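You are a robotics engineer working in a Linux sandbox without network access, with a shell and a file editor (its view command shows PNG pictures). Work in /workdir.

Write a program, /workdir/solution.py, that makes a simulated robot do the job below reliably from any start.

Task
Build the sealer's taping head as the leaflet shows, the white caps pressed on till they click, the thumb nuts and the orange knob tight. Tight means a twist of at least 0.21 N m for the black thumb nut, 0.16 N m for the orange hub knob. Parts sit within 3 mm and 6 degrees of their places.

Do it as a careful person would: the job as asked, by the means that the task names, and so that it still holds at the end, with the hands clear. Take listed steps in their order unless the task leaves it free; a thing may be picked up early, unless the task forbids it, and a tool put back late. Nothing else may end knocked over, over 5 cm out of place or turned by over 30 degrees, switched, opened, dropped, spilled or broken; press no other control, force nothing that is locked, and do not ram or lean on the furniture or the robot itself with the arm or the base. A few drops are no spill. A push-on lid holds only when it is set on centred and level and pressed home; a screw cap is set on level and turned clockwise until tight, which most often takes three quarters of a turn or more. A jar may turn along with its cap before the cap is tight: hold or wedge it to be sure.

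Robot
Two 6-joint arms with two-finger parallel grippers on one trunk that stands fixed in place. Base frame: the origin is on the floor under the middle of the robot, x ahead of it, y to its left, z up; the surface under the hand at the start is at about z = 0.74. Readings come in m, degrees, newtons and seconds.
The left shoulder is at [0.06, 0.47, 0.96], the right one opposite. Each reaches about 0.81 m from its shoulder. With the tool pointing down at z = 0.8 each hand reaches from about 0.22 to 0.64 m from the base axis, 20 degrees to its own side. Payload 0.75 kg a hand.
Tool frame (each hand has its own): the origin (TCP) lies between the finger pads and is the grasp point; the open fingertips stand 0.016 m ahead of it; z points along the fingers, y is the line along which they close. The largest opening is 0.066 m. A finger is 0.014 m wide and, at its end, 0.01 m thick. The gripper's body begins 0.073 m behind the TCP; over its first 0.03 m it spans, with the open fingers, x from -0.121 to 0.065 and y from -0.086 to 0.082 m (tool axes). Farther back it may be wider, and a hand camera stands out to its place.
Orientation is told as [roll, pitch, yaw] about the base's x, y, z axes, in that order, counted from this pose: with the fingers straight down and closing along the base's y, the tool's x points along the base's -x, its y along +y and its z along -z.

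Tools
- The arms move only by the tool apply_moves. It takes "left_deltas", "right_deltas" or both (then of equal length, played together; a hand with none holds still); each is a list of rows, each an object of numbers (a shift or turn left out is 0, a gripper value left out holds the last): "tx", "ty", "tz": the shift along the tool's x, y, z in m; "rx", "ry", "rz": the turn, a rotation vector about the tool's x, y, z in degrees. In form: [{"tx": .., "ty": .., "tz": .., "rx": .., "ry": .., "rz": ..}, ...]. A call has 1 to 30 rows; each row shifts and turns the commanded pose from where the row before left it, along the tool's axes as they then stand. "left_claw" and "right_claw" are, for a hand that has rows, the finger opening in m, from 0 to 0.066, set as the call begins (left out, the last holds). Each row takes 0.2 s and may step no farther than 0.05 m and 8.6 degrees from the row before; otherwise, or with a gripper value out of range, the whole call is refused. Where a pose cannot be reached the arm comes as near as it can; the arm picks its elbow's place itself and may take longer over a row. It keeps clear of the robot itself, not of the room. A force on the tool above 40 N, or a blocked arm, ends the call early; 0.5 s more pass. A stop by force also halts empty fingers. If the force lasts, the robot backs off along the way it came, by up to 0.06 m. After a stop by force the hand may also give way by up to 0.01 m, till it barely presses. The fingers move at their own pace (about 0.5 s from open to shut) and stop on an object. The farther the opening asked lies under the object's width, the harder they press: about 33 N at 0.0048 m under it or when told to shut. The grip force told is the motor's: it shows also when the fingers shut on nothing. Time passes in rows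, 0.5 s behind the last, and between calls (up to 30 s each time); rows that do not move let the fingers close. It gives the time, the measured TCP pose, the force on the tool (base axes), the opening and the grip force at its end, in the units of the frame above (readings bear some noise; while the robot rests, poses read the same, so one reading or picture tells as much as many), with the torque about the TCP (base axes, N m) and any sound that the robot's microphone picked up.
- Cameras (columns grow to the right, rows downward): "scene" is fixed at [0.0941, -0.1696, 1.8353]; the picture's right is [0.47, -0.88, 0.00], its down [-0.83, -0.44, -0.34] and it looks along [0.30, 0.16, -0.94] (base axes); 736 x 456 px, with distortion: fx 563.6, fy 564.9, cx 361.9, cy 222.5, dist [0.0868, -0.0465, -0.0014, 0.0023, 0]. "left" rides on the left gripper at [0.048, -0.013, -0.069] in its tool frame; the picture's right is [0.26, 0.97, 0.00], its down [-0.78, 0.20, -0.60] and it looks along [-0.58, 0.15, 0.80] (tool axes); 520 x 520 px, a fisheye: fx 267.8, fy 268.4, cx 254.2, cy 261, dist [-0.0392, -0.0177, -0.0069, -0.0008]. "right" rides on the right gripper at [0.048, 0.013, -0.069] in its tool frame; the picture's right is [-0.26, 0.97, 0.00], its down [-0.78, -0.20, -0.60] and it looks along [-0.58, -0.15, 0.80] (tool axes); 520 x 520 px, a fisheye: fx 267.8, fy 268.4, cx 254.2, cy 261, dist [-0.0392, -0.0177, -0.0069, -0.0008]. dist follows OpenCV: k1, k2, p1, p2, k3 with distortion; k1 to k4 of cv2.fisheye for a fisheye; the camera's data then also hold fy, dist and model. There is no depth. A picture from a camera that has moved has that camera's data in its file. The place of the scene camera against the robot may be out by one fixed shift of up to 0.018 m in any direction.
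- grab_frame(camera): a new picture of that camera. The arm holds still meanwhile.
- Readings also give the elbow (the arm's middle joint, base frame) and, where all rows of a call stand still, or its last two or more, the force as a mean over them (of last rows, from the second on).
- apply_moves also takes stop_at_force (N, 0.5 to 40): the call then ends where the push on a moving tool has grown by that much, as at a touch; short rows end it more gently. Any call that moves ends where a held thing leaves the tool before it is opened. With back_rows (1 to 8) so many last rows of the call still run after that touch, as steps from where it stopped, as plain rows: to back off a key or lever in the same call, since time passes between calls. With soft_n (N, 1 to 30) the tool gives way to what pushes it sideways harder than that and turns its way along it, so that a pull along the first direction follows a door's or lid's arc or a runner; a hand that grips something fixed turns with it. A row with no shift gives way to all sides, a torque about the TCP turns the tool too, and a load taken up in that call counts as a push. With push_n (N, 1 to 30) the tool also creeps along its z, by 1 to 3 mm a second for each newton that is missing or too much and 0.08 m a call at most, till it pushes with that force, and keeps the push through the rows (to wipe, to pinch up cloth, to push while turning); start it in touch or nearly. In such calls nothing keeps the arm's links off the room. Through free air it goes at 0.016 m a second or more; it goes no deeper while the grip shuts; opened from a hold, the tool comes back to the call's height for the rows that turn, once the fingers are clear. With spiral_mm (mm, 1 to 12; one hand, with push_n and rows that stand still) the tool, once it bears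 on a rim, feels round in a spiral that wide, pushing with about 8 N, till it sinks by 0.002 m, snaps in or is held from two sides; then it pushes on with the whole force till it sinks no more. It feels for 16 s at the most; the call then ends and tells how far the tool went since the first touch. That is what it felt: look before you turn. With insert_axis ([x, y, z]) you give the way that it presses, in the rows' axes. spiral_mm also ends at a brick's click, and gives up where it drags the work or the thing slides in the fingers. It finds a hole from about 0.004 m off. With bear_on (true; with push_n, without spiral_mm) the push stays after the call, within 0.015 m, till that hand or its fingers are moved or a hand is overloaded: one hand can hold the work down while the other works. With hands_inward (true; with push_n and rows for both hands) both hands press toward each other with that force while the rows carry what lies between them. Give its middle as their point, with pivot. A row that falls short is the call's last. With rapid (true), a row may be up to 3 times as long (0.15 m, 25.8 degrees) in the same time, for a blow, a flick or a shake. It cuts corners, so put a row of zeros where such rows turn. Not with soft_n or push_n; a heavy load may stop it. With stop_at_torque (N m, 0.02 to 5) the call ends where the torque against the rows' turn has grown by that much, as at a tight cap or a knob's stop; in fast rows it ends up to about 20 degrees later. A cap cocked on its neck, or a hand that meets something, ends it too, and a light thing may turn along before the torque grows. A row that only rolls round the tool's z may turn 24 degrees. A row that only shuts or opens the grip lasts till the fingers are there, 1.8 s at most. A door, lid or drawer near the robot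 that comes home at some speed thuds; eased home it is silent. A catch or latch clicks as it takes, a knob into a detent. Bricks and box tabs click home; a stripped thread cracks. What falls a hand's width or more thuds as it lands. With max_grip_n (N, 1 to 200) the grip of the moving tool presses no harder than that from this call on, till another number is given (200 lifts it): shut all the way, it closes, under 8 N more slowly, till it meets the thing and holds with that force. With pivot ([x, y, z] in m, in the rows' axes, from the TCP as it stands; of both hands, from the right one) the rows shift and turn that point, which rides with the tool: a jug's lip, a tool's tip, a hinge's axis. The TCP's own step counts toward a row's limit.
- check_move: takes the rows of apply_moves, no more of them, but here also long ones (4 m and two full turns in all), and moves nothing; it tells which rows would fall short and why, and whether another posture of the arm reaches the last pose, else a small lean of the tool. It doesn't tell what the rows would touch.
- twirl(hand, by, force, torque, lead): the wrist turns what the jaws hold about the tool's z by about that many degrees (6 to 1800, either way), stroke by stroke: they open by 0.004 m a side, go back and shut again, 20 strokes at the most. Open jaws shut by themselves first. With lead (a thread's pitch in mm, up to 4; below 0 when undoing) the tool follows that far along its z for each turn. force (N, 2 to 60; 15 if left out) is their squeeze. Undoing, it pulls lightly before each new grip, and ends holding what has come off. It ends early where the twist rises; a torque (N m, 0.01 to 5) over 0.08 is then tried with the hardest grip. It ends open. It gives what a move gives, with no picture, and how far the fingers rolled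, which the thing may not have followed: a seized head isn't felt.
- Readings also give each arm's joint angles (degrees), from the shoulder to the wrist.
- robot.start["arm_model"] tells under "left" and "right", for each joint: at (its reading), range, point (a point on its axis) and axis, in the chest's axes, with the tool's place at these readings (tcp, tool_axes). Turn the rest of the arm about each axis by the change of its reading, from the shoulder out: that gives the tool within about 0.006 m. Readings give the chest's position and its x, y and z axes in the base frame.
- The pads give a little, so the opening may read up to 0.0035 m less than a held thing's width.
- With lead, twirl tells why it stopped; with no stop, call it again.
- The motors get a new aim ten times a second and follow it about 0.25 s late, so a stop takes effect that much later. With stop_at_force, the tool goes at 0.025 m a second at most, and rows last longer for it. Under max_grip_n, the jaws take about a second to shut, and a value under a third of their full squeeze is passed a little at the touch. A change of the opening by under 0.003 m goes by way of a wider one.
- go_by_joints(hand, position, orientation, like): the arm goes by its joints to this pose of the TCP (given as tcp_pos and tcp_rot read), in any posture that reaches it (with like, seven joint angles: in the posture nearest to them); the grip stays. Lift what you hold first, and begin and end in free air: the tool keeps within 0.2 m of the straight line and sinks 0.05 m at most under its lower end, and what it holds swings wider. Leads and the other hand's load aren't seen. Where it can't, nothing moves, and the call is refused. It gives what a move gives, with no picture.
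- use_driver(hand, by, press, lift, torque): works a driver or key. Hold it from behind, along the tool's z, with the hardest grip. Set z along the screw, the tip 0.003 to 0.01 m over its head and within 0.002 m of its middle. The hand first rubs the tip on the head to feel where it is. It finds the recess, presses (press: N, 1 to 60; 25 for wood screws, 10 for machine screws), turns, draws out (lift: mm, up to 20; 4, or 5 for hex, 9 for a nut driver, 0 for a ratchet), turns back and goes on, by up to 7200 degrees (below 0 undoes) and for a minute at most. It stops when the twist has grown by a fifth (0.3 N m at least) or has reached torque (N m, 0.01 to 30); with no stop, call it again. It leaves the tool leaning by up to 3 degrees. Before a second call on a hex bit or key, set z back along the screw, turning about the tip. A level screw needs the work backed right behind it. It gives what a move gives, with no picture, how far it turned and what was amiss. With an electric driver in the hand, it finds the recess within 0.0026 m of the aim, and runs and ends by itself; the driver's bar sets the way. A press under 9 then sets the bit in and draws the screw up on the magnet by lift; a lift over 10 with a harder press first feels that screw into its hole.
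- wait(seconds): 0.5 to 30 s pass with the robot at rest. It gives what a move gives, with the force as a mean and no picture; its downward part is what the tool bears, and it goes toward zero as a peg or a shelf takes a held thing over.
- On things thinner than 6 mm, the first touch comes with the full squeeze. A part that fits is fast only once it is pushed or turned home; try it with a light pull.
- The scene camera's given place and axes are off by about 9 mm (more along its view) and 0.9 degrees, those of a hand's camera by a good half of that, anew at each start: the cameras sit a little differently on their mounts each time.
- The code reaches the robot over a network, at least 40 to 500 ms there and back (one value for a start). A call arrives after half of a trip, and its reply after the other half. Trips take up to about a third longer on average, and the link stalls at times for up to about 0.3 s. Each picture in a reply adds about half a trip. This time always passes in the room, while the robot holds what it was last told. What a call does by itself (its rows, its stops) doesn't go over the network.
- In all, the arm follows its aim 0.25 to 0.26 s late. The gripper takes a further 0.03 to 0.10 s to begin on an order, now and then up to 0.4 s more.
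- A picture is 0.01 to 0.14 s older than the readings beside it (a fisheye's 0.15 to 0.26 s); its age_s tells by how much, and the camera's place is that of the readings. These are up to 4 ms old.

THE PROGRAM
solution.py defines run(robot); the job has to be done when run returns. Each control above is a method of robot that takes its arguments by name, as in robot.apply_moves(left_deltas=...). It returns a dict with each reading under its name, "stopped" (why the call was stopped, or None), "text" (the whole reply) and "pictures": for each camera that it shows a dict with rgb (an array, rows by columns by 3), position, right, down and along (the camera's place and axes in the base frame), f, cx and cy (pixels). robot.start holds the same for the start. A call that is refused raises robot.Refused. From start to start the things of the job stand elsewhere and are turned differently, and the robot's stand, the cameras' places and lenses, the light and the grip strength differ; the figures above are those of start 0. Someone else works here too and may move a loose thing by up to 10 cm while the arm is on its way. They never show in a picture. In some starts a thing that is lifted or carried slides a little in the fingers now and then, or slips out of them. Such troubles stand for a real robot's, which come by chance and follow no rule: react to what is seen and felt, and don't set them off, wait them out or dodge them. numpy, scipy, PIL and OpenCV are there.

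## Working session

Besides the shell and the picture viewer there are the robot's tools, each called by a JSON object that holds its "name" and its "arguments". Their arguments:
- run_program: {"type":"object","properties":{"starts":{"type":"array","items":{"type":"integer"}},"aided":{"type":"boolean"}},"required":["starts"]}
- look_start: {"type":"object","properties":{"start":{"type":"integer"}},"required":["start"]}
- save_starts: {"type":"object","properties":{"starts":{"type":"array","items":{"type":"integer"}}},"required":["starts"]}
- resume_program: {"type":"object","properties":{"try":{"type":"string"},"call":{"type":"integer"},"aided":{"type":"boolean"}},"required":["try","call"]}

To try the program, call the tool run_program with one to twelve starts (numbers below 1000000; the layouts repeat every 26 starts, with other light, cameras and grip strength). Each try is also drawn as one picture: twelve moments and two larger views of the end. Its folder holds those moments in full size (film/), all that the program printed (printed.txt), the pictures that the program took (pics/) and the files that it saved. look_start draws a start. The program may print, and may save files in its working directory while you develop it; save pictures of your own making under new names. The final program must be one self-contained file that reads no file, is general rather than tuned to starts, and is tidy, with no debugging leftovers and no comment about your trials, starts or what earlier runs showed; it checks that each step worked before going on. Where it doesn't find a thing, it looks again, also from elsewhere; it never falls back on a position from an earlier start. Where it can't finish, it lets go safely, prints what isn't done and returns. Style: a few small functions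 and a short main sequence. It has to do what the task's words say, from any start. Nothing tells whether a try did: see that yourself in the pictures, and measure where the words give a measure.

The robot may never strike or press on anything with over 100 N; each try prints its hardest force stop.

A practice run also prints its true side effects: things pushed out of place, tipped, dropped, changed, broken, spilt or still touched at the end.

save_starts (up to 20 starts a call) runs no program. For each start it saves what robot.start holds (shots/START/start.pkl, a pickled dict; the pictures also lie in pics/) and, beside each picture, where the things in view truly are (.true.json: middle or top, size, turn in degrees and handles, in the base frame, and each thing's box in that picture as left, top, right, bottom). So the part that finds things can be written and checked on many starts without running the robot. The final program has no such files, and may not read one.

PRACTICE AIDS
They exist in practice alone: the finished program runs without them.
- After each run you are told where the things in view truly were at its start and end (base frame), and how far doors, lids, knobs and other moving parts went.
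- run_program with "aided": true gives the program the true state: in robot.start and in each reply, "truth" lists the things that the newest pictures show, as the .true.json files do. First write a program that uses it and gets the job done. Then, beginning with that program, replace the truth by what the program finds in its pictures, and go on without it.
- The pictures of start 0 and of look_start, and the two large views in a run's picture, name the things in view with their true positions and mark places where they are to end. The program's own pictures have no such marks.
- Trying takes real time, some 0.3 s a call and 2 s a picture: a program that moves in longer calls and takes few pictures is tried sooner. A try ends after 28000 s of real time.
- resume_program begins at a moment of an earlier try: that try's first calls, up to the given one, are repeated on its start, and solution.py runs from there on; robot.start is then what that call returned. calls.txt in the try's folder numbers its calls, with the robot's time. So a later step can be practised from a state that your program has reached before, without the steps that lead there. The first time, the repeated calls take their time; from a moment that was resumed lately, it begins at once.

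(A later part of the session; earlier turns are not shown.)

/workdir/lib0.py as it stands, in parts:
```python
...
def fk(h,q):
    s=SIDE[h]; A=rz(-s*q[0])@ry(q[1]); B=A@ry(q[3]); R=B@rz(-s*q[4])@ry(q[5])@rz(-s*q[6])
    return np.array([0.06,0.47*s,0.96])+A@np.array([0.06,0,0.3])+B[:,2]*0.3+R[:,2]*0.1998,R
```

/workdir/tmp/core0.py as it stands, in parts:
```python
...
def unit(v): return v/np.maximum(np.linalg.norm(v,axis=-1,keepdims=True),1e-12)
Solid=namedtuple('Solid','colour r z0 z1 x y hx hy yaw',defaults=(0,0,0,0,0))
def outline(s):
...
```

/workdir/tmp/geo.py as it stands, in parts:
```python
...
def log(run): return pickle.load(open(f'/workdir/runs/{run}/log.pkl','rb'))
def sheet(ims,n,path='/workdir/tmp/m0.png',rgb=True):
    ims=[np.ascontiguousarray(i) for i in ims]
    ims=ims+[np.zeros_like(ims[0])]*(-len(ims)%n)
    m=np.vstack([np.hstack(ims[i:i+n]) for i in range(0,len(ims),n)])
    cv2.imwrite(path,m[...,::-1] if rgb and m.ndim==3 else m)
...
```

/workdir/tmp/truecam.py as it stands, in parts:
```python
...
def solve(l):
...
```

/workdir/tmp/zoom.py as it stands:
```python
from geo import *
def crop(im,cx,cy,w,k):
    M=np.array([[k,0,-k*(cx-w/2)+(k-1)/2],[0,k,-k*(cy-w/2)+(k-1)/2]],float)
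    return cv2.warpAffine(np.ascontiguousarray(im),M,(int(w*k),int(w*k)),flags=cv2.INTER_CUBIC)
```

View /workdir/tmp/m0.png

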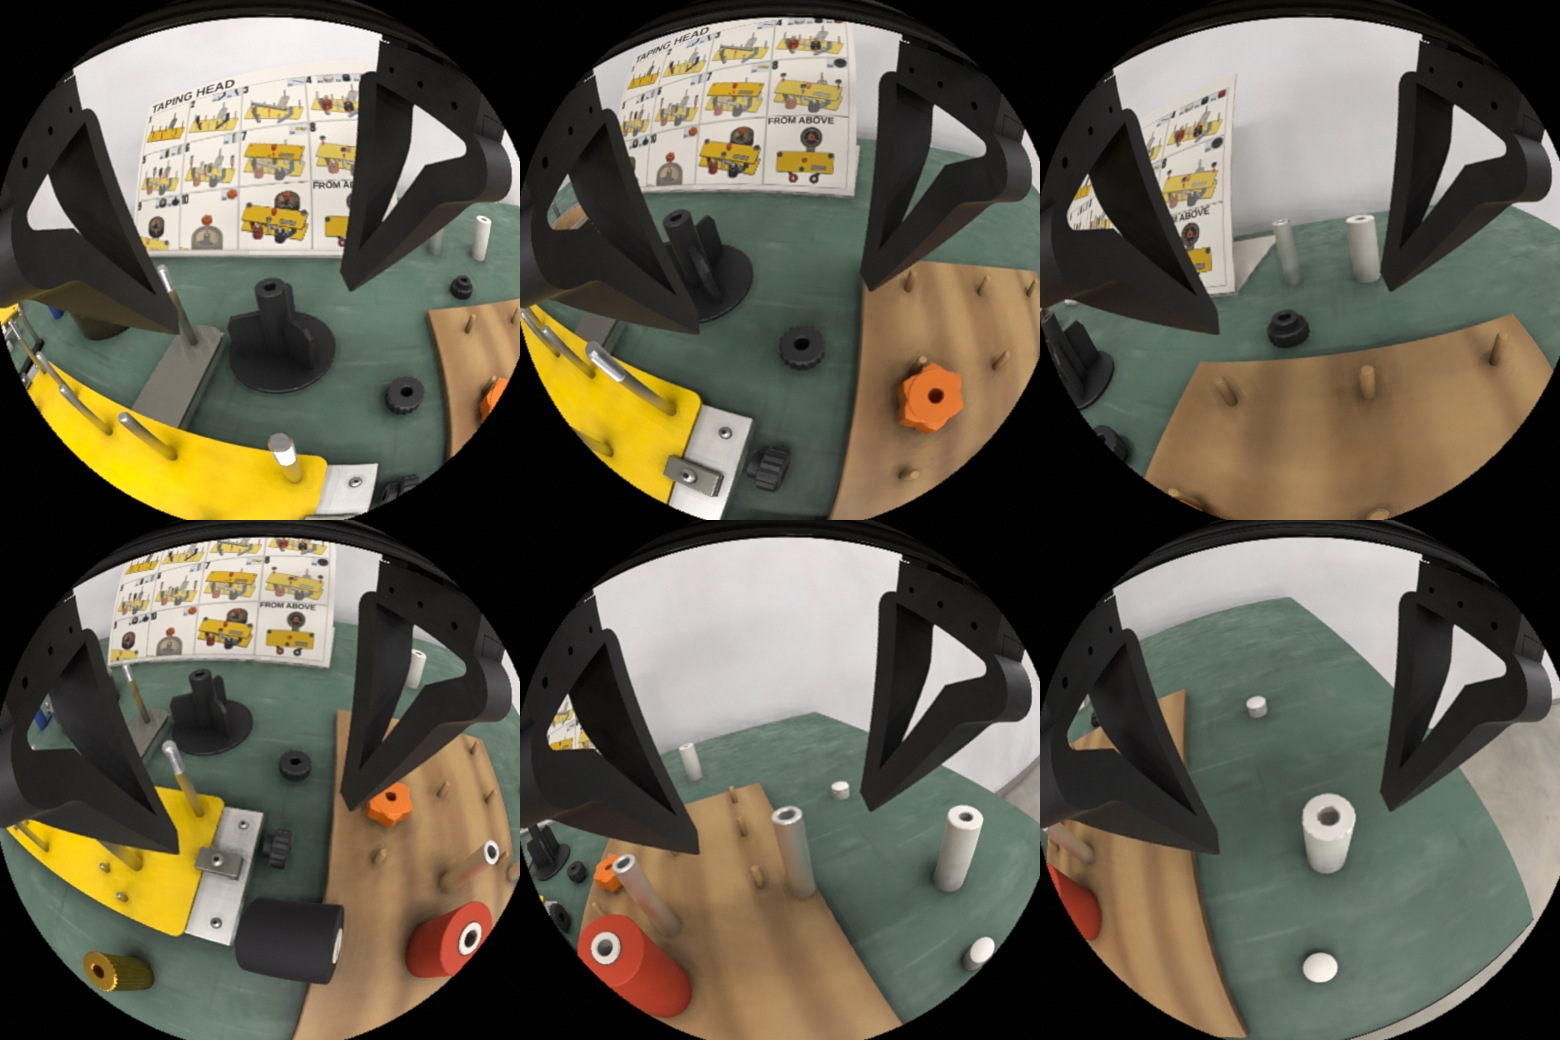

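```bash
cd /workdir/tmp
python3 -c "
from geo import *
for s in range(12):
    L=log(f'006_start{s}')
    o=[]
    for i in (2,3,5,8,9,11):
        p=L[i]['pic']; im=p['rgb'].astype(float)
        hsv=cv2.cvtColor(p['rgb'],cv2.COLOR_RGB2HSV)
        m=(hsv[...,0]>45)&(hsv[...,0]<100)&(hsv[...,1]>20)&(hsv[...,2]>45)
        g=np.median(im[m],0); o.append('%3d %.2f %.2f %2d%%'%(g[1],g[0]/g[1],g[2]/g[1],100*m.mean()))
    print(s,' | '.join(o))
p=L[2]['pic']; print({k:v for k,v in p.items() if k!='rgb'}); print(L[2]['st']); print(L[2]['truth'][:2] if isinstance(L[2]['truth'],list) else L[2]['truth'])
L=log('006_start8')
sheet([L[i]['pic']['rgb'][::-1,::-1] for i in (2,5,4,7,8,11)],3,'m0.png')
"
```

```text
0  96 0.78 0.89 25% |  93 0.78 0.88 22% |  88 0.78 0.89 29% | 126 0.82 0.87 18% | 108 0.81 0.86 19% | 119 0.81 0.87 25%
1 112 0.87 0.81 22% | 110 0.87 0.81 17% | 105 0.87 0.81 23% | 144 0.84 0.85 18% | 123 0.84 0.84 19% | 136 0.83 0.84 25%
2  94 0.86 0.87 24% |  89 0.85 0.87 21% |  95 0.85 0.86 25% | 103 0.87 0.85 20% | 116 0.88 0.85 19% | 108 0.87 0.84 26%
3 107 0.85 0.83 19% | 115 0.85 0.83 19% | 107 0.85 0.82 25% | 144 0.85 0.85 16% | 114 0.84 0.84 16% | 133 0.85 0.84 20%
4 105 0.87 0.83 20% | 116 0.87 0.83 20% | 115 0.87 0.83 29% |  98 0.87 0.86 17% |  91 0.87 0.86 20% |  95 0.86 0.85 23%
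5 124 0.87 0.79 16% | 116 0.87 0.78 16% | 104 0.88 0.79 19% | 117 0.87 0.77  4% | 124 0.87 0.77  4% | 118 0.87 0.77  7%
6 102 0.82 0.87 18% | 108 0.82 0.86 18% | 105 0.82 0.87 30% | 114 0.83 0.88 14% | 118 0.84 0.88 16% | 134 0.84 0.88 23%
7 106 0.85 0.85 22% |  95 0.85 0.85 20% |  92 0.85 0.85 29% |  97 0.89 0.84 16% |  88 0.88 0.82 16% |  89 0.88 0.82 23%
8 147 0.82 0.87 22% | 142 0.82 0.87 21% | 138 0.83 0.86 26% |  90 0.84 0.87 19% |  90 0.83 0.86 19% |  98 0.83 0.86 24%
9 153 0.84 0.85 23% | 149 0.84 0.85 22% | 138 0.84 0.84 26% | 100 0.89 0.82 14% |  94 0.89 0.83 14% |  94 0.88 0.82 18%
10 125 0.79 0.90 19% | 131 0.79 0.89 19% | 128 0.79 0.90 27% |  95 0.82 0.84 16% |  89 0.83 0.84 18% |  96 0.82 0.85 25%
11 109 0.80 0.87 24% | 125 0.81 0.87 25% | 109 0.81 0.87 26% | 116 0.83 0.94 19% | 116 0.81 0.92 22% | 114 0.81 0.92 22%
{'position': array([0.2789, 0.3204, 1.073 ]), 'right': array([-0.2554,  0.9667, -0.0179]), 'down': array([0.7724, 0.2151, 0.5975]), 'along': array([ 0.5815,  0.1387, -0.8016]), 'f': 267.8, 'cx': 254.2, 'cy': 261.0, 'fy': 268.4, 'dist': array([-0.0392, -0.0177, -0.0069, -0.0008]), 'model': 'fisheye', 'age_s': 0.165}
{'stopped': None, 'time': 8.7, 'left_tcp_pos': [0.3269, 0.3332, 1.0037], 'left_tcp_rot': [-1.0, -0.4, 0.1], 'left_force': [-6.7, 3.4, -4.0], 'left_torque': [-0.15, -0.23, 0.0], 'left_finger_gap': 0.0659, 'left_finger_force': 0.2, 'left_joint angles': [26.7, -10.5, 0.0, 112.5, 0.8, 77.2, 26.5], 'left_elbow': [0.0641, 0.4664, 1.2671], 'right_tcp_pos': [0.3001, -0.4179, 1.0286], 'right_tcp_rot': [0.4, 0.5, -0.2], 'right_force': [5.5, 1.9, 1.0], 'right_torque': [-0.02, -0.16, -0.01], 'right_finger_gap': 0.066, 'right_finger_force': 0.0, 'right_joint angles': [11.8, -20.8, 0.0, 117.2, 0.5, 84.1, 11.9], 'right_elbow': [0.0066, -0.4807, 1.2616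], 'chest position': [-0.0001, -0.0001, 0.96], 'chest axes': [[1.0, 0.0, 0.0], [0.0, 1.0, 0.0], [0.0, 0.0, 1.0]], "left joints allow a turn about the tool's z of": [200.0, -140.0], "right joints allow a turn about the tool's z of": [160.0, -180.0]}
[{'name': 'black swing arm', 'centre': [0.284, 0.112, 0.773], 'size': [0.135, 0.022, 0.066], 'yaw': 66.0, 'tilt': 0, 'foot_top_z': [0.74, 0.806]}, {'name': 'red rubber roller', 'centre': [0.403, -0.624, 0.765], 'size': [0.048, 0.048, 0.05], 'yaw': -88.0, 'tilt': 0, 'foot_top_z': [0.74, 0.79]}]
```

View /workdir/tmp/m0.png

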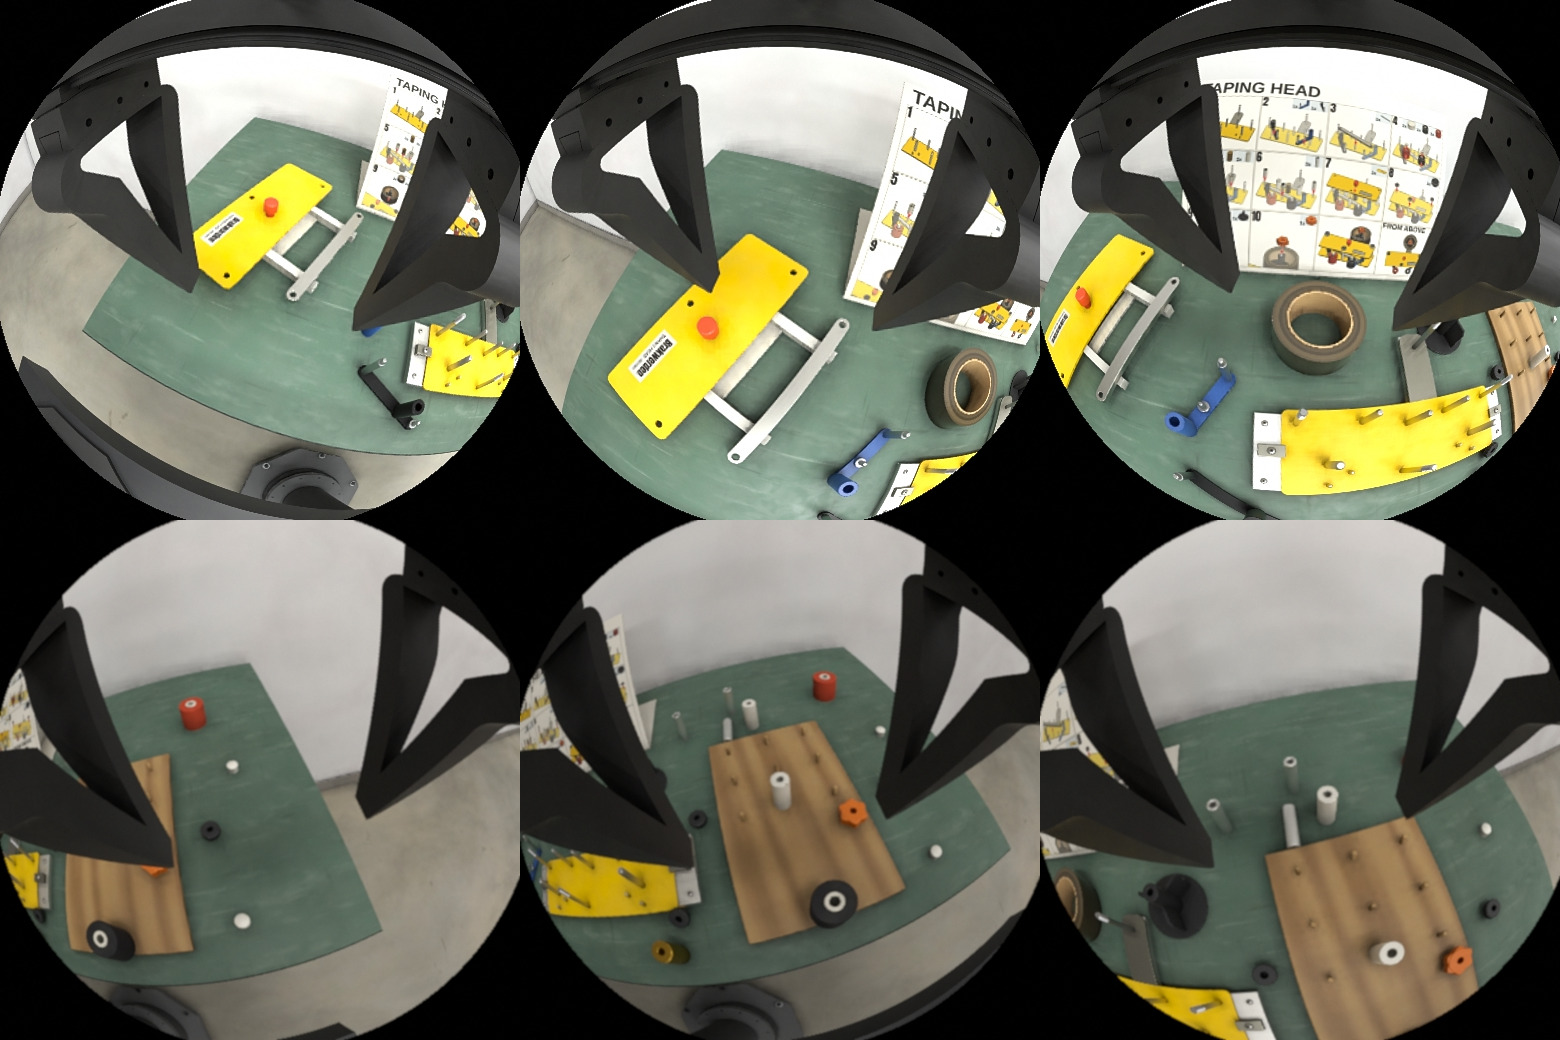

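```bash
mkdir -p /workdir/src && cd /workdir && cat > src/a_base.py <<'E'
"""Builds the sealer's taping head. Lengths are in mm and angles in degrees throughout."""
from collections import namedtuple

import cv2
import numpy as np
from scipy.spatial.transform import Rotation

cv2.setNumThreads(1)


# ---------------------------------------------------------------- poses

def pose(xyz=(0, 0, 0), rot=np.eye(3)):
    T = np.eye(4)
    T[:3, :3], T[:3, 3] = rot, xyz
    return T


def turn(axes, degrees):
    return Rotation.from_euler(axes, degrees, degrees=True).as_matrix()


def spin(vector):
    return Rotation.from_rotvec(vector, degrees=True).as_matrix()


def spin_of(rot):
    return Rotation.from_matrix(rot).as_rotvec(degrees=True)


def inv(T):
    return pose(-T[:3, :3].T @ T[:3, 3], T[:3, :3].T)


def put(T, points):
    return np.asarray(points) @ T[:3, :3].T + T[:3, 3]


def length(v):
    return np.sqrt(np.square(v).sum(-1))


def unit(v):
    return v / np.maximum(length(v), 1e-9)[..., None]


def ramp(x, zero, one):
    return np.clip((x - zero) / (one - zero), 0, 1)


# ---------------------------------------------------------------- shapes

# An upright prism: the rectangle of half sizes hx, hy around (x, y), grown by the radius r.
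Solid = namedtuple('Solid', 'colour r z0 z1 x y hx hy yaw', defaults=(0, 0, 0, 0, 0))
FLUSH = ('hole', 'bush', 'core')
CORNERS = np.array([(1, 1), (-1, 1), (-1, -1), (1, -1), (1, 1)])


def outline(solid, step):
    """Points round a prism's cross-section and their outward normals, in the prism's own axes."""
    corners, points, normals = CORNERS * (solid.hx, solid.hy), [], []
    for k in range(4):
        n = int(round(np.pi / 2 * solid.r / step))
        angle = (k + (np.arange(n) + .5) / max(n, 1)) * np.pi / 2
        normals.append(np.c_[np.cos(angle), np.sin(angle)])
        points.append(corners[k] + solid.r * normals[-1])
        n = int(length(corners[k + 1] - corners[k]) / step)
        along = (np.arange(n)[:, None] + .5) / max(n, 1)
        normals.append(np.tile(np.roll([(0, 1), (-1, 0), (0, -1), (1, 0)], -k, 0)[0], (n, 1)))
        points.append(corners[k] * (1 - along) + corners[k + 1] * along + solid.r * normals[-1])
    return np.vstack(points), np.vstack(normals)


class Shape:
    """A rigid body made of prisms, with sample points on its rims and along its rounded sides."""

    def __init__(self, *solids):
        self.solids = solids
        self.frames = np.array([pose((s.x, s.y, 0), turn('z', s.yaw)) for s in solids])
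        self.sizes = np.array([(s.r, s.z0, s.z1, s.hx, s.hy) for s in solids], float)
        self.flush = np.array([s.colour in FLUSH for s in solids])
        self.colours = np.array([s.colour for s in solids])
        rims, sides = [], []
        for k, (s, frame) in enumerate(zip(solids, self.frames)):
            points, normals = outline(s, np.clip((s.r + max(s.hx, s.hy)) / 8, 1.2, 4))
            ones, rot = np.ones(len(points)), frame[:3, :3]
            for z, up in ((s.z1, 1), (s.z0, -1)):
                rims.append(np.c_[put(frame, np.c_[points, z * ones]), normals @ rot.T[:2], up * ones, k * ones])
            for sx, sy in {tuple(c * np.sign((s.hx, s.hy))) for c in CORNERS} if not self.flush[k] else ():
                sides += [(*put(frame, (sx * s.hx, sy * s.hy, z)), *sx * rot[:2, 0], *sy * rot[:2, 1], way, k)
                          for z in np.arange(s.z0 + 1.5, s.z1 - 1, 2) for way in (-1, 1)]
        self.rims, self.sides = np.vstack(rims), np.array(sides).reshape(-1, 9)
        low, high = self.rims[:, :3].min(0), self.rims[:, :3].max(0)
        self.centre, self.radius = (low + high) / 2, length(high - low) / 2

    def edges(self, eye):
        """The edge points that face the eye: place, outward normal, prism, and whether it is an outline."""
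        points, side, up, owner = np.split(self.rims, (3, 6, 7), 1)
        owner, sight = owner[:, 0].astype(int), eye - points
        face, flank = sight[:, 2] * up[:, 0] > 0, ((sight * side).sum(1) > 0) & ~self.flush[owner]
        normals = unit(np.cross(sight, np.cross((0, 0, 1), side)))
        normals *= np.sign((normals * np.where(face[:, None], side, up * (0, 0, 1))).sum(1))[:, None]
        rims = [a[face | flank] for a in (points, normals, owner, face != flank)]
        centres, first, second, way, owner = np.split(self.sides, (3, 5, 7, 8), 1)
        owner, sight = owner[:, 0].astype(int), eye[:2] - centres[:, :2]
        radius = self.sizes[owner, 0]
        angle = np.arctan2(sight[:, 1], sight[:, 0]) + way[:, 0] * np.arccos(np.minimum(radius / length(sight), 1))
        normals = np.c_[np.cos(angle), np.sin(angle), 0 * angle]
        keep = (radius < length(sight)) & ((normals[:, :2] * first).sum(1) >= 0) & ((normals[:, :2] * second).sum(1) >= 0)
        sides = [a[keep] for a in (centres + radius[:, None] * normals, normals, owner, keep)]
        return [np.concatenate(pair) for pair in zip(rims, sides)]

    def hides(self, eye, points, owner=-1):
        """Which of the points lie behind or inside the body, seen from the eye."""
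        r, z0, z1, hx, hy = self.sizes.T[..., None]
        start = np.einsum('kji,kj->ki', self.frames[:, :3, :3], eye - self.frames[:, :3, 3])[:, None]
        way = (points - eye) @ self.frames[:, :3, :3]
        slab = (np.array([z0 + .3, z1 - .3]) - start[..., 2]) / (way[..., 2] + 1e-9)
        enter, leave = np.maximum(slab.min(0), 0), np.minimum(slab.max(0), 1)
        half, start, way = np.stack([hx, hy], -1), start[..., :2], way[..., :2]
        scaled = way / (half + r[..., None]) ** 2
        nearest = np.clip(-(start * scaled).sum(-1) / ((way * scaled).sum(-1) + 1e-9), enter, leave)
        inside = length(np.maximum(abs(start + nearest[..., None] * way) - half, 0)) < r - .3
        other = np.arange(len(r))[:, None] != owner
        return ((enter < leave) & inside & other)[~self.flush].any(0)


class Thing:
    """A body of some shape at a pose in the base frame."""

    def __init__(self, shape, T):
        self.shape, self.T = shape, T

    @property
    def centre(self):
        return put(self.T, self.shape.centre)
E
cat > src/c_view.py <<'E'


# ---------------------------------------------------------------- pictures

TABLE_RGB = np.array([96., 116., 100.])


def colour_tables():
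    """For each named colour, how well each of 64**3 white-balanced RGB values fits it."""
    rgb = np.indices((64, 64, 64)).reshape(3, -1).T.astype(np.float32) * 4 + 2
    hue, saturation, value = cv2.cvtColor(rgb[None], cv2.COLOR_RGB2HSV)[0].T
    greenness = (rgb[:, 1] - rgb[:, [0, 2]].mean(1)) / (rgb[:, 1] + 10)

    def near(middle, half):
        return ramp(abs((hue - middle + 180) % 360 - 180), half + 5, half)

    tables = {
        'green': ramp(greenness, .06, .11) * near(140, 45) * ramp(value, 25, 40),
        'yellow': near(52, 9) * ramp(saturation, .5, .65) * ramp(value, 70, 110),
        'brass': near(45, 9) * ramp(saturation, .5, .65) * ramp(value, 30, 50),
        'red': near(3, 10) * ramp(saturation, .45, .6) * ramp(value, 40, 60),
        'orange': near(21, 6) * ramp(saturation, .58, .7) * ramp(value, 80, 120),
        'blue': near(222, 15) * ramp(saturation, .2, .35) * ramp(value, 30, 45),
        'wood': near(31, 8) * ramp(saturation, .25, .33) * ramp(saturation, .68, .58) * ramp(value, 60, 85),
        'brown': near(38, 16) * ramp(saturation, .1, .2) * ramp(value, 150, 120),
        'black': ramp(value, 95, 70) * ramp(greenness, .1, .05) * ramp(saturation * value, 22, 12),
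        'white': ramp(value, 100, 140) * ramp(saturation, .3, .2) * ramp(greenness, .1, .06),
        'grey': ramp(saturation, .35, .2) * ramp(greenness, .11, .07) * ramp(value, 55, 75),
        'steel': 1 + 0 * value, 'hole': 1 + 0 * value}
    tables.update(bush=tables['white'], core=tables['wood'])
    return {name: (255 * table).astype(np.uint8) for name, table in tables.items()}


COLOURS = colour_tables()


class View:
    """A white-balanced picture of a hand's fisheye camera and the camera's pose T."""

    def __init__(self, picture, gain=np.ones(3)):
        self.lens = [np.array(v, np.float32) for v in (
            (picture['f'], picture['fy']), (picture['cx'], picture['cy']), picture['dist'])]
        self.T = pose(1000 * np.array(picture['position']), np.array([picture[k] for k in ('right', 'down', 'along')]).T)
        self.T[:3, :3] = spin(spin_of(self.T[:3, :3]))
        rgb = np.ascontiguousarray(picture['rgb'])
        hue, saturation, value = cv2.split(cv2.cvtColor(rgb, cv2.COLOR_RGB2HSV))
        table = (hue > 45) & (hue < 100) & (saturation > 20) & (value > 45)
        self.gain = TABLE_RGB / np.median(rgb[table], 0) if table.mean() > .02 else gain
        self.rgb = cv2.GaussianBlur(rgb * self.gain.astype(np.float32), (0, 0), .6)
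        self.code = np.minimum(self.rgb / 4, 63).astype(np.int32) @ np.array((4096, 64, 1), np.int32)
        self.clear = np.zeros(rgb.shape[:2], np.uint8)
        self.clear[5:-5, 5:-5] = cv2.circle(self.clear.copy(), tuple(map(int, self.lens[1])), 258, 1, -1)[5:-5, 5:-5]

    @property
    def eye(self):
        return self.T[:3, 3]

    def pixels(self, points):
        focus, centre, k = self.lens
        local = ((points - self.eye) @ self.T[:3, :3]).astype(np.float32)
        radius = np.hypot(local[..., 0], local[..., 1]) + 1e-6
        angle = np.minimum(np.arctan2(radius, local[..., 2]), 1.4)
        a2 = angle * angle
        scale = angle * (1 + a2 * (k[0] + a2 * (k[1] + a2 * (k[2] + a2 * k[3])))) / radius
        return local[..., :2] * scale[..., None] * focus + centre

    def at(self, image, pixels):
        index = np.clip(np.rint(pixels), 0, np.array(image.shape[1::-1]) - 1).astype(np.int32)
        return image[index[..., 1], index[..., 0]]

    def blank(self, points, margin=3):
        """Leaves the convex hull of the points out of all measurements."""
        hull = cv2.convexHull(np.rint(self.pixels(points)).astype(np.int32))
        cv2.fillConvexPoly(self.clear, hull, 0)
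        cv2.polylines(self.clear, [hull], True, 0, 2 * margin)


# Edge points of a model, and for each the picture's edges across it: their offsets in pixels and strengths.
Trace = namedtuple('Trace', 'points normals scale offsets strengths')


def visible_edges(view, thing, scene):
    """The thing's edge points that no other thing of the scene and no finger hides."""
    eye = put(inv(thing.T), view.eye)
    points, normals, owner, outer = thing.shape.edges(eye)
    seen = ~thing.shape.hides(eye, points, owner)
    points, normals = put(thing.T, points), normals @ thing.T[:3, :3].T
    seen &= view.at(view.clear, view.pixels(points)) > 0
    sight = thing.centre - view.eye
    for other in scene:
        apart = other.centre - view.eye
        apart = length(apart - sight * np.clip(apart @ sight / (sight @ sight), 0, 1))
        if other is not thing and apart < other.shape.radius + thing.shape.radius:
            back = inv(other.T)
            seen[seen] = ~other.shape.hides(put(back, view.eye), put(back, points[seen]))
    return points[seen], normals[seen], thing.shape.colours[owner[seen]], outer[seen]


def trace(view, points, normals, colours, outer, reach):
    """Looks for the edges of the right colour in the picture, up to reach pixels to both sides of each point."""
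    if not len(points):
        return Trace(points, normals, np.ones(0), *np.zeros((2, 0, 2 * reach + 1)))
    pixels = view.pixels(points)
    along = unit(view.pixels(points + .3 * np.cross(unit(points - view.eye), normals)) - pixels)
    across = along[:, ::-1] * np.float32((1, -1))
    scale = ((view.pixels(points + .3 * normals) - pixels) * across).sum(1) / .3
    across *= np.sign(scale)[:, None]
    steps = np.arange(-reach - 2, reach + 3, dtype=np.float32)
    line = pixels[:, None] + steps[:, None] * across[:, None]
    one, two = (cv2.remap(view.rgb, line + side * along[:, None], None, cv2.INTER_LINEAR) for side in (-.7, .7))
    change = (one + two)[:, 2:] - (one + two)[:, :-2]
    slope, skew = length(change) / 4, length(one - two)[:, 2:-2] / 1.4
    before, peak, after = slope[:, :-2], slope[:, 1:-1], slope[:, 2:]
    offsets = steps[2:-2] + np.clip((after - before) / (2 * (2 * peak - before - after) + 1e-6), -.5, .5)
    strengths = (peak >= before) * (peak > after) * peak ** 2 / (peak ** 2 + 2 * skew ** 2 + 25)
    code, member = view.at(view.code, line), np.empty(line.shape[:2], np.float32)
    for colour in set(colours):
        member[colours == colour] = COLOURS[colour][code[colours == colour]] / 255
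    inside, outside = member[:, :-4], member[:, 4:]
    plain, hole = np.isin(colours, ('steel', 'hole'))[:, None], (colours == 'hole')[:, None]
    strengths *= np.where(plain, .7, inside * np.where(outer[:, None], 1 - .7 * outside, .6 * outside))
    strengths *= (~hole | (change[:, 1:-1].sum(-1) > 0)) * view.at(view.clear, line[:, 2:-2])
    return Trace(points, normals, abs(scale), offsets, strengths)


def match(found, expected, blur):
    """For each point the edge that best fits the expected offset: how far it is from that, and its weight."""
    miss = found.offsets - expected[:, None]
    weight = found.strengths / (1 + (miss / blur) ** 2) ** 2
    rows, best = np.arange(len(miss)), weight.argmax(1)
    return miss[rows, best], weight[rows, best]


def align(look, frame, spread, reach):
    """The rigid motion that brings a model onto its edges in the pictures.

    look(motion, reach) traces the moved model. The motion is about the given frame, whose three shifts and
    three turns are expected to stay within spread. Also gives the motion's six numbers and their information."""
    x, prior = np.zeros(6), np.diag(np.array(spread, float) ** -2)
    motion, information = np.eye(4), prior
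    for span in [r for r in (40, 20, 10, 5) if r < reach * 1.4] + [3, 2]:
        found = look(motion, span)
        normals, arms = found.normals @ frame[:3, :3], put(inv(frame), found.points) - x[:3]
        slopes = np.c_[normals, np.radians(np.cross(arms, normals))] * found.scale[:, None]
        step = np.zeros(6)
        for blur in span * np.array((1, .7, .5, .5)):
            miss, weight = match(found, slopes @ step, blur)
            weighted = slopes.T * weight / (1 + blur ** 2 / 2)
            information = weighted @ slopes + prior
            step += np.linalg.solve(information, weighted @ miss - prior @ (x + step))
        x += step
        motion = frame @ pose(x[:3], spin(x[3:])) @ inv(frame)
    return motion, x, information


def joined(traces):
    return Trace(*map(np.concatenate, zip(*traces)))


def fit_thing(thing, views, scene, spread, reach, axes=np.eye(3)):
    """Moves the thing to where the pictures show it."""
    start = thing.T

    def look(motion, span):
        thing.T = motion @ start
        return joined([trace(view, *visible_edges(view, thing, scene), span) for view in views])

    motion, _, information = align(look, pose(thing.centre, axes), spread, reach)
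    thing.T = motion @ start
    return information


def fit_camera(view, things, scene, spread, reach):
    """Moves the camera to where the things, as the picture shows them, put it."""
    edges = [np.concatenate(part) for part in zip(*(visible_edges(view, thing, scene) for thing in things))]
    start = view.T

    def look(motion, span):
        view.T = inv(motion) @ start
        found = trace(view, *edges, span)
        return found._replace(points=put(motion, found.points), normals=found.normals @ motion[:3, :3].T)

    motion, _, information = align(look, pose(view.eye), spread, reach)
    view.T = inv(motion) @ start
    return information


def support(thing, views, scene):
    """How well the pictures bear out the thing's edges (0 to 1), and how many edge points they show."""
    found = joined([trace(view, *visible_edges(view, thing, scene), 2) for view in views])
    count = len(found.points)
    return match(found, np.zeros(count), 2)[1].sum() / (count + 5), count
E
cat > build.py <<'E'
import glob,sys
src=''.join(open(f).read() for f in sorted(glob.glob('/workdir/src/*.py')))
open('/workdir/tmp/sol.py','w').write(src)
if len(sys.argv)>1:
    extra=''.join('\n\n'+open('/workdir/dev/'+a+'.py').read() for a in sys.argv[1:] if a!='final')
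    open('/workdir/solution.py','w').write(src+extra)
E
mkdir -p dev; cd tmp; python3 -c "
from geo import *
from zoom import crop
L=log('007_start6')
F=lambda i:L[i]['pic']['rgb'][::-1,::-1]
ims=[crop(F(0),280,335,130,3),crop(F(2),185,265,130,3),crop(F(2),282,348,65,6),crop(F(4),248,328,65,6),crop(F(2),248,467,65,6),crop(F(2),410,397,90,4.334),crop(F(13),288,313,97.5,4),crop(F(13),280,447,65,6),crop(F(7),295,420,130,3),crop(F(10),115,445,130,3),crop(F(10),275,332,97.5,4),crop(F(7),115,450,78,5)]
sheet([i[:390,:390] for i in ims],4)
"
```

```text
(no output)
```

View /workdir/tmp/m0.png

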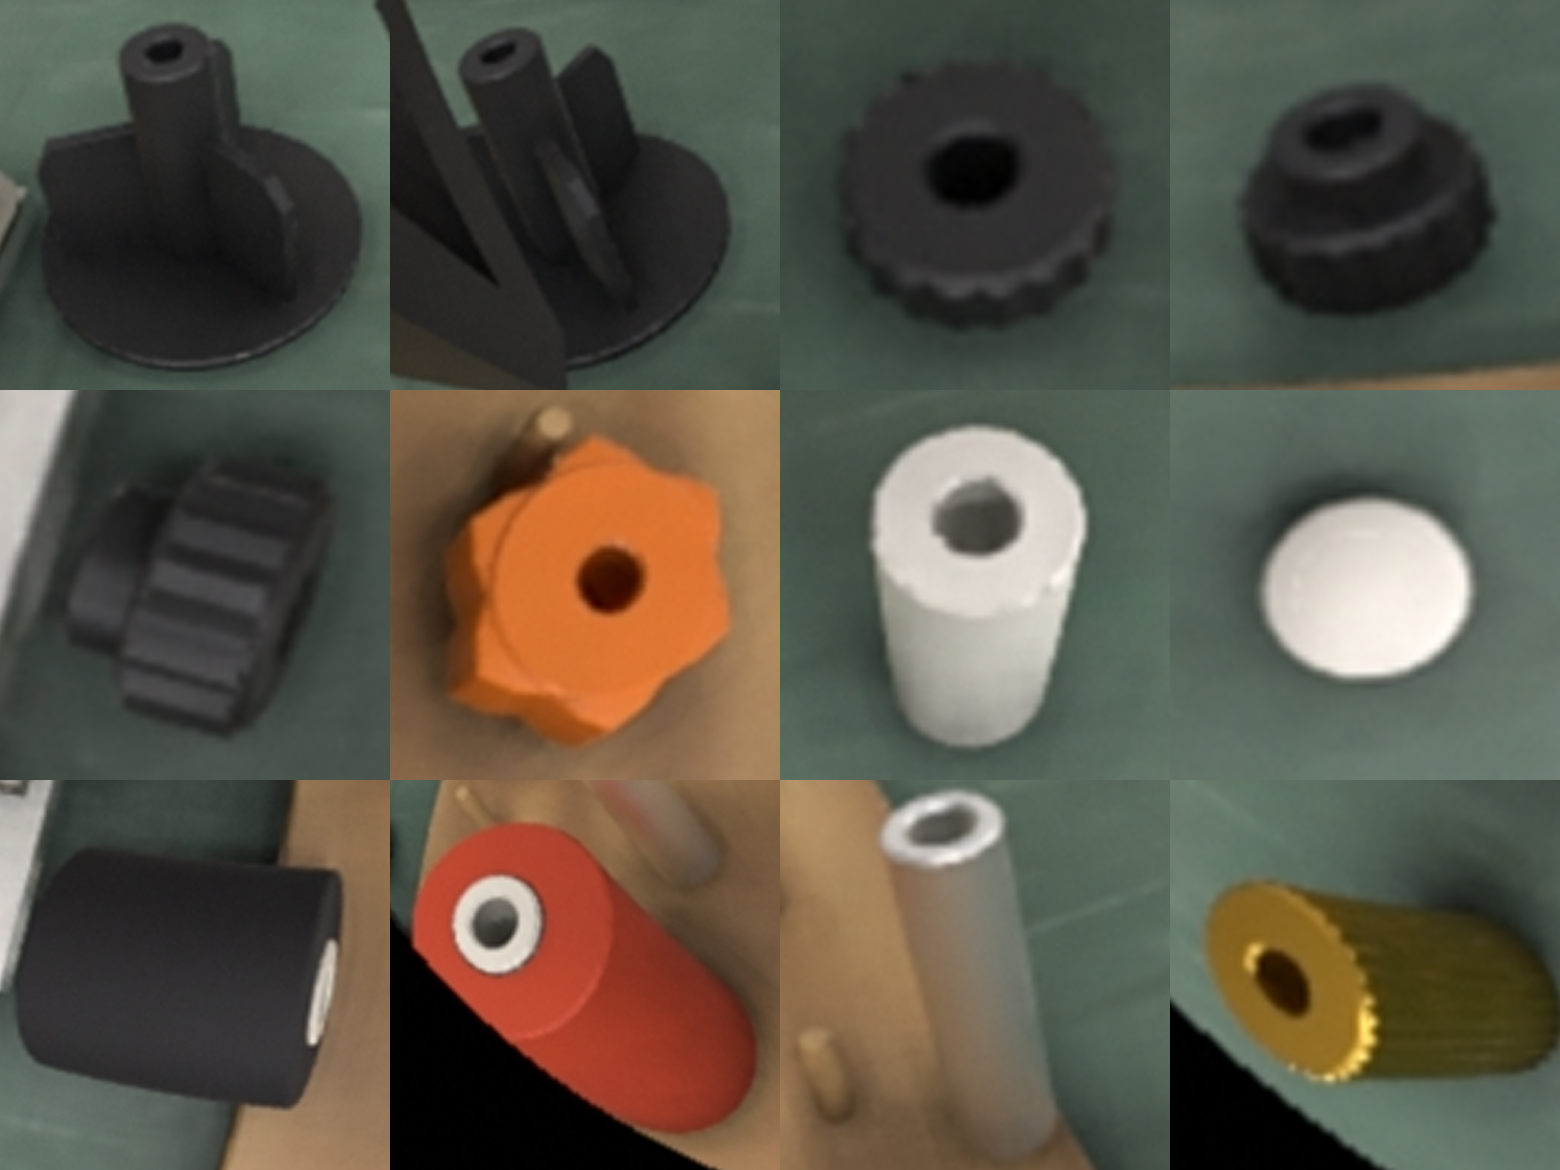

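```bash
cd /workdir/tmp; python3 -c "
from geo import *
import numpy as np
from scipy.spatial.transform import Rotation as Rot
np.set_printoptions(precision=1,suppress=True,linewidth=200)
R0=np.diag([-1.,1,-1])
for s in range(0,28,2):
    st=start(s); o=[]
    for h in('left','right'):
        p=st['pictures'][h]; R=Rot.from_euler('xyz',st[h+'_tcp_rot'],degrees=True).as_matrix()@R0
        o+=[(np.array(p['position'])-st[h+'_tcp_pos'])@R*1000,np.array(p['along'])@R*100,np.array([p['f'],p['cx'],p['cy']])]
    print(s,*o,p['rgb'].shape)
L=log('008_start2')
g=lambda im:(255*(im/255.)**.55).astype(np.uint8)
sheet([cv2.resize(g(L[i]['pic']['rgb'][::-1,::-1]),None,fx=1.5,fy=1.5,interpolation=cv2.INTER_CUBIC) for i in (5,9,13,14)],2)
"
```

```text
0 [ 47.2 -13.1 -69. ] [-57.6  15.3  80.3] [267.8 254.2 261. ] [ 47.3  12.1 -69.1] [-57.7 -15.3  80.3] [267.8 254.2 261. ] (520, 520, 3)
2 [ 48.2 -11.5 -69.3] [-57.8  15.3  80.2] [267.8 254.2 261. ] [ 47.9  13.2 -69.2] [-57.7 -15.4  80.2] [267.8 254.2 261. ] (520, 520, 3)
4 [ 48.4 -13.  -69.4] [-57.8  15.1  80.2] [267.8 254.2 261. ] [ 48.2  12.2 -69.1] [-57.7 -15.4  80.2] [267.8 254.2 261. ] (520, 520, 3)
6 [ 48.1 -13.5 -69.3] [-57.7  15.2  80.2] [267.8 254.2 261. ] [ 48.2  12.1 -69.1] [-57.8 -15.3  80.2] [267.8 254.2 261. ] (520, 520, 3)
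8 [ 47.8 -13.5 -69.3] [-57.6  15.2  80.3] [267.8 254.2 261. ] [ 47.9  11.9 -68.9] [-57.6 -15.3  80.3] [267.8 254.2 261. ] (520, 520, 3)
10 [ 48.7 -12.2 -69.4] [-57.7  15.2  80.3] [267.8 254.2 261. ] [ 48.   12.8 -68.8] [-57.7 -15.3  80.3] [267.8 254.2 261. ] (520, 520, 3)
12 [ 47.5 -13.2 -69.4] [-57.7  15.3  80.2] [267.8 254.2 261. ] [ 47.6  11.8 -69.4] [-57.7 -15.2  80.2] [267.8 254.2 261. ] (520, 520, 3)
14 [ 47.6 -13.2 -69.5] [-57.7  15.2  80.3] [267.8 254.2 261. ] [ 48.   12.2 -69.1] [-57.8 -15.3  80.2] [267.8 254.2 261. ] (520, 520, 3)
16 [ 48.6 -12.3 -69. ] [-57.6  15.1  80.4] [267.8 254.2 261. ] [ 48.6  13.  -69.1] [-57.4 -15.3  80.4] [267.8 254.2 261. ] (520, 520, 3)
18 [ 47.2 -12.4 -69.3] [-57.7  15.2  80.2] [267.8 254.2 261. ] [ 47.1  12.6 -69.2] [-57.7 -15.4  80.2] [267.8 254.2 261. ] (520, 520, 3)
20 [ 48.2 -13.4 -69.3] [-57.7  15.3  80.2] [267.8 254.2 261. ] [ 48.4  12.3 -69.2] [-57.7 -15.3  80.2] [267.8 254.2 261. ] (520, 520, 3)
22 [ 46.7 -13.  -69.5] [-57.7  15.4  80.2] [267.8 254.2 261. ] [ 47.6  12.  -68.8] [-57.8 -15.3  80.2] [267.8 254.2 261. ] (520, 520, 3)
24 [ 48.  -11.8 -69.2] [-57.8  15.3  80.1] [267.8 254.2 261. ] [ 47.5  13.1 -69.3] [-57.8 -15.4  80.2] [267.8 254.2 261. ] (520, 520, 3)
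26 [ 47.7 -11.6 -69. ] [-57.7  15.5  80.2] [267.8 254.2 261. ] [ 47.4  13.2 -69. ] [-57.8 -15.1  80.2] [267.8 254.2 261. ] (520, 520, 3)
```

View /workdir/tmp/m0.png

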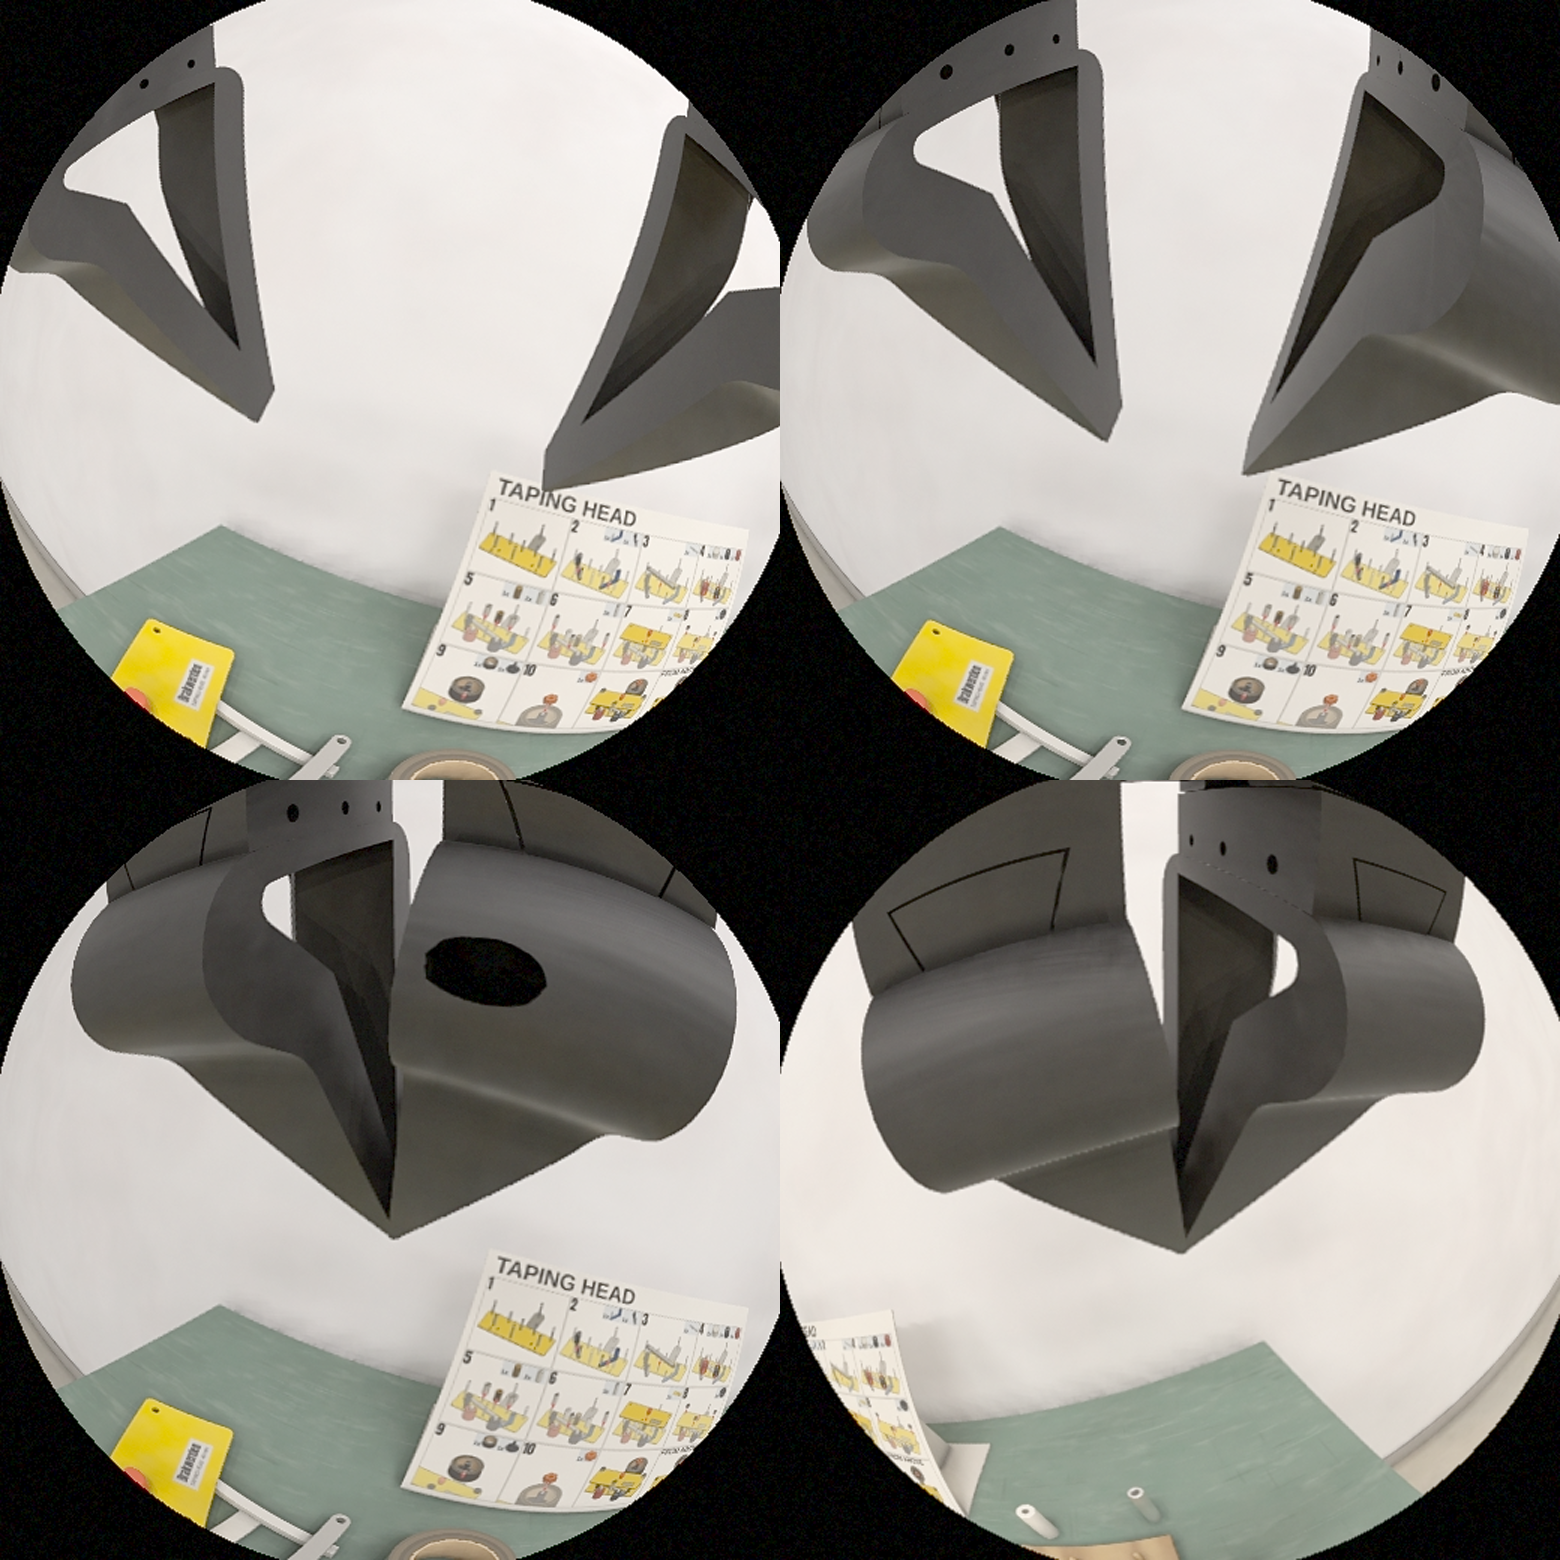

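```bash
cd /workdir; python3 build.py; cd tmp; cat > fing.py <<'E'
from sol import *
from geo import log,start,sheet
from scipy.optimize import least_squares
from zoom import crop
import sys; sys.path.insert(0,'..')
import lib0
np.set_printoptions(precision=2,suppress=True,linewidth=200)
R0=np.diag([-1.,1,-1])
def tcp(st,h): return pose(1000*np.array(st[h+'_tcp_pos']),turn('xyz',st[h+'_tcp_rot'])@R0)
M={}
for h in('left','right'):
    A=[];B=[]
    for s in range(12):
        for l in log(f'006_start{s}'):
            if l['cam']!=h: continue
            C=View(l['pic']).T; m=inv(tcp(l['st'],h))@C; A.append(np.r_[m[:3,3],spin_of(m[:3,:3])])
            p,R=lib0.fk(h,l['st'][h+'_joint angles']); m=inv(pose(p*1000,R))@C; B.append(np.r_[m[:3,3],spin_of(m[:3,:3])])
    print(h,'tcp',np.mean(A,0),np.std(A,0),'\n  fk',np.mean(B,0),np.std(B,0))
    a=np.mean(A,0); M[h]=pose(a[:3],spin(a[3:])); print(Rotation.from_matrix(M[h][:3,:3]).as_euler('ZYZ',degrees=True),Rotation.from_matrix(M[h][:3,:3]).as_euler('xyz',degrees=True),Rotation.from_matrix(M[h][:3,:3]).as_euler('XYZ',degrees=True))
L=log('008_start2'); v=View(L[5]['pic'])
print([l['st']['left_finger_gap'] for l in L[5::2]])
obs=[(66,1,[(258,422),(274,390),(243,85),(55,273)]),(66,-1,[(545,490),(545,452),(668,128),None]),(30,1,[(328,441),(342,407),(323,65),(103,272)]),(30,-1,[(465,474),(470,440),(575,85),(727,392)]),(0,1,[(393,458),None,None,(170,280)]),(0,-1,[(397,458),None,None,(605,355)])]
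def f(x):
    v.T=pose(M['left'][:3,3]+x[:3],spin(x[3:6])@M['left'][:3,:3]); r=[x[:6]/[5,5,5,.5,.5,.5]]
    V=np.array([(x[6],x[7],16),(-x[6],x[7],16),(x[8],x[7],x[9]),x[10:13]])
    for g,s,o in obs:
        for p,u in zip(V,o):
            if u: r.append(519-v.pixels((p+(0,g/2,0))*(1,s,1)).astype(float)-(np.array(u)-.25)/1.5)
    return np.concatenate(r)
r=least_squares(f,[.1]*6+[5,.1,-25,-50,20,15,-30],diff_step=1e-2,loss='soft_l1'); print(r.x,r.fun)
E
python3 fing.py
```

```text
left tcp [ 47.69 -12.81 -69.23 -31.14 -24.    72.45] [0.73 0.96 0.43 0.05 0.06 0.08] 
  fk [ 48.   -12.73 -69.35 -31.19 -24.02  72.39] [0.72 0.84 0.55 0.06 0.07 0.09]
[165.21  36.63 -90.03] [-36.63  -0.02  75.19] [-10.75 -35.24  71.76]
right tcp [ 47.6   12.47 -69.19 -25.68 -33.38 100.8 ] [0.55 0.86 0.42 0.08 0.06 0.08] 
  fk [ 47.91  12.43 -69.32 -25.71 -33.41 100.83] [0.6  0.8  0.57 0.08 0.08 0.08]
[-165.16   36.64  -90.01] [-36.64  -0.   104.84] [ 10.79 -35.23 108.27]
[0.0658, 0.0502, 0.0297, 0.016, 0.0003]
[ -5.52   2.54   7.33   0.22  -0.02  -0.24   4.7    0.57 -14.18 -56.28  17.65  22.3  -38.84] [ -1.1    0.51   1.47   0.45  -0.04  -0.49   0.5   -0.19   0.43   0.54 -10.79  -2.25  -0.55  -0.52  -0.51   0.14   1.71   0.77  -0.18   0.58  -0.14  -0.03  -0.28   0.15   1.28   0.52  -0.59   0.83
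   0.28   0.14   1.82  -1.81 -17.05  -0.28  -1.76  -0.1   -0.32  -0.39   0.34  -1.44   0.4    0.43   0.33   0.44]
```

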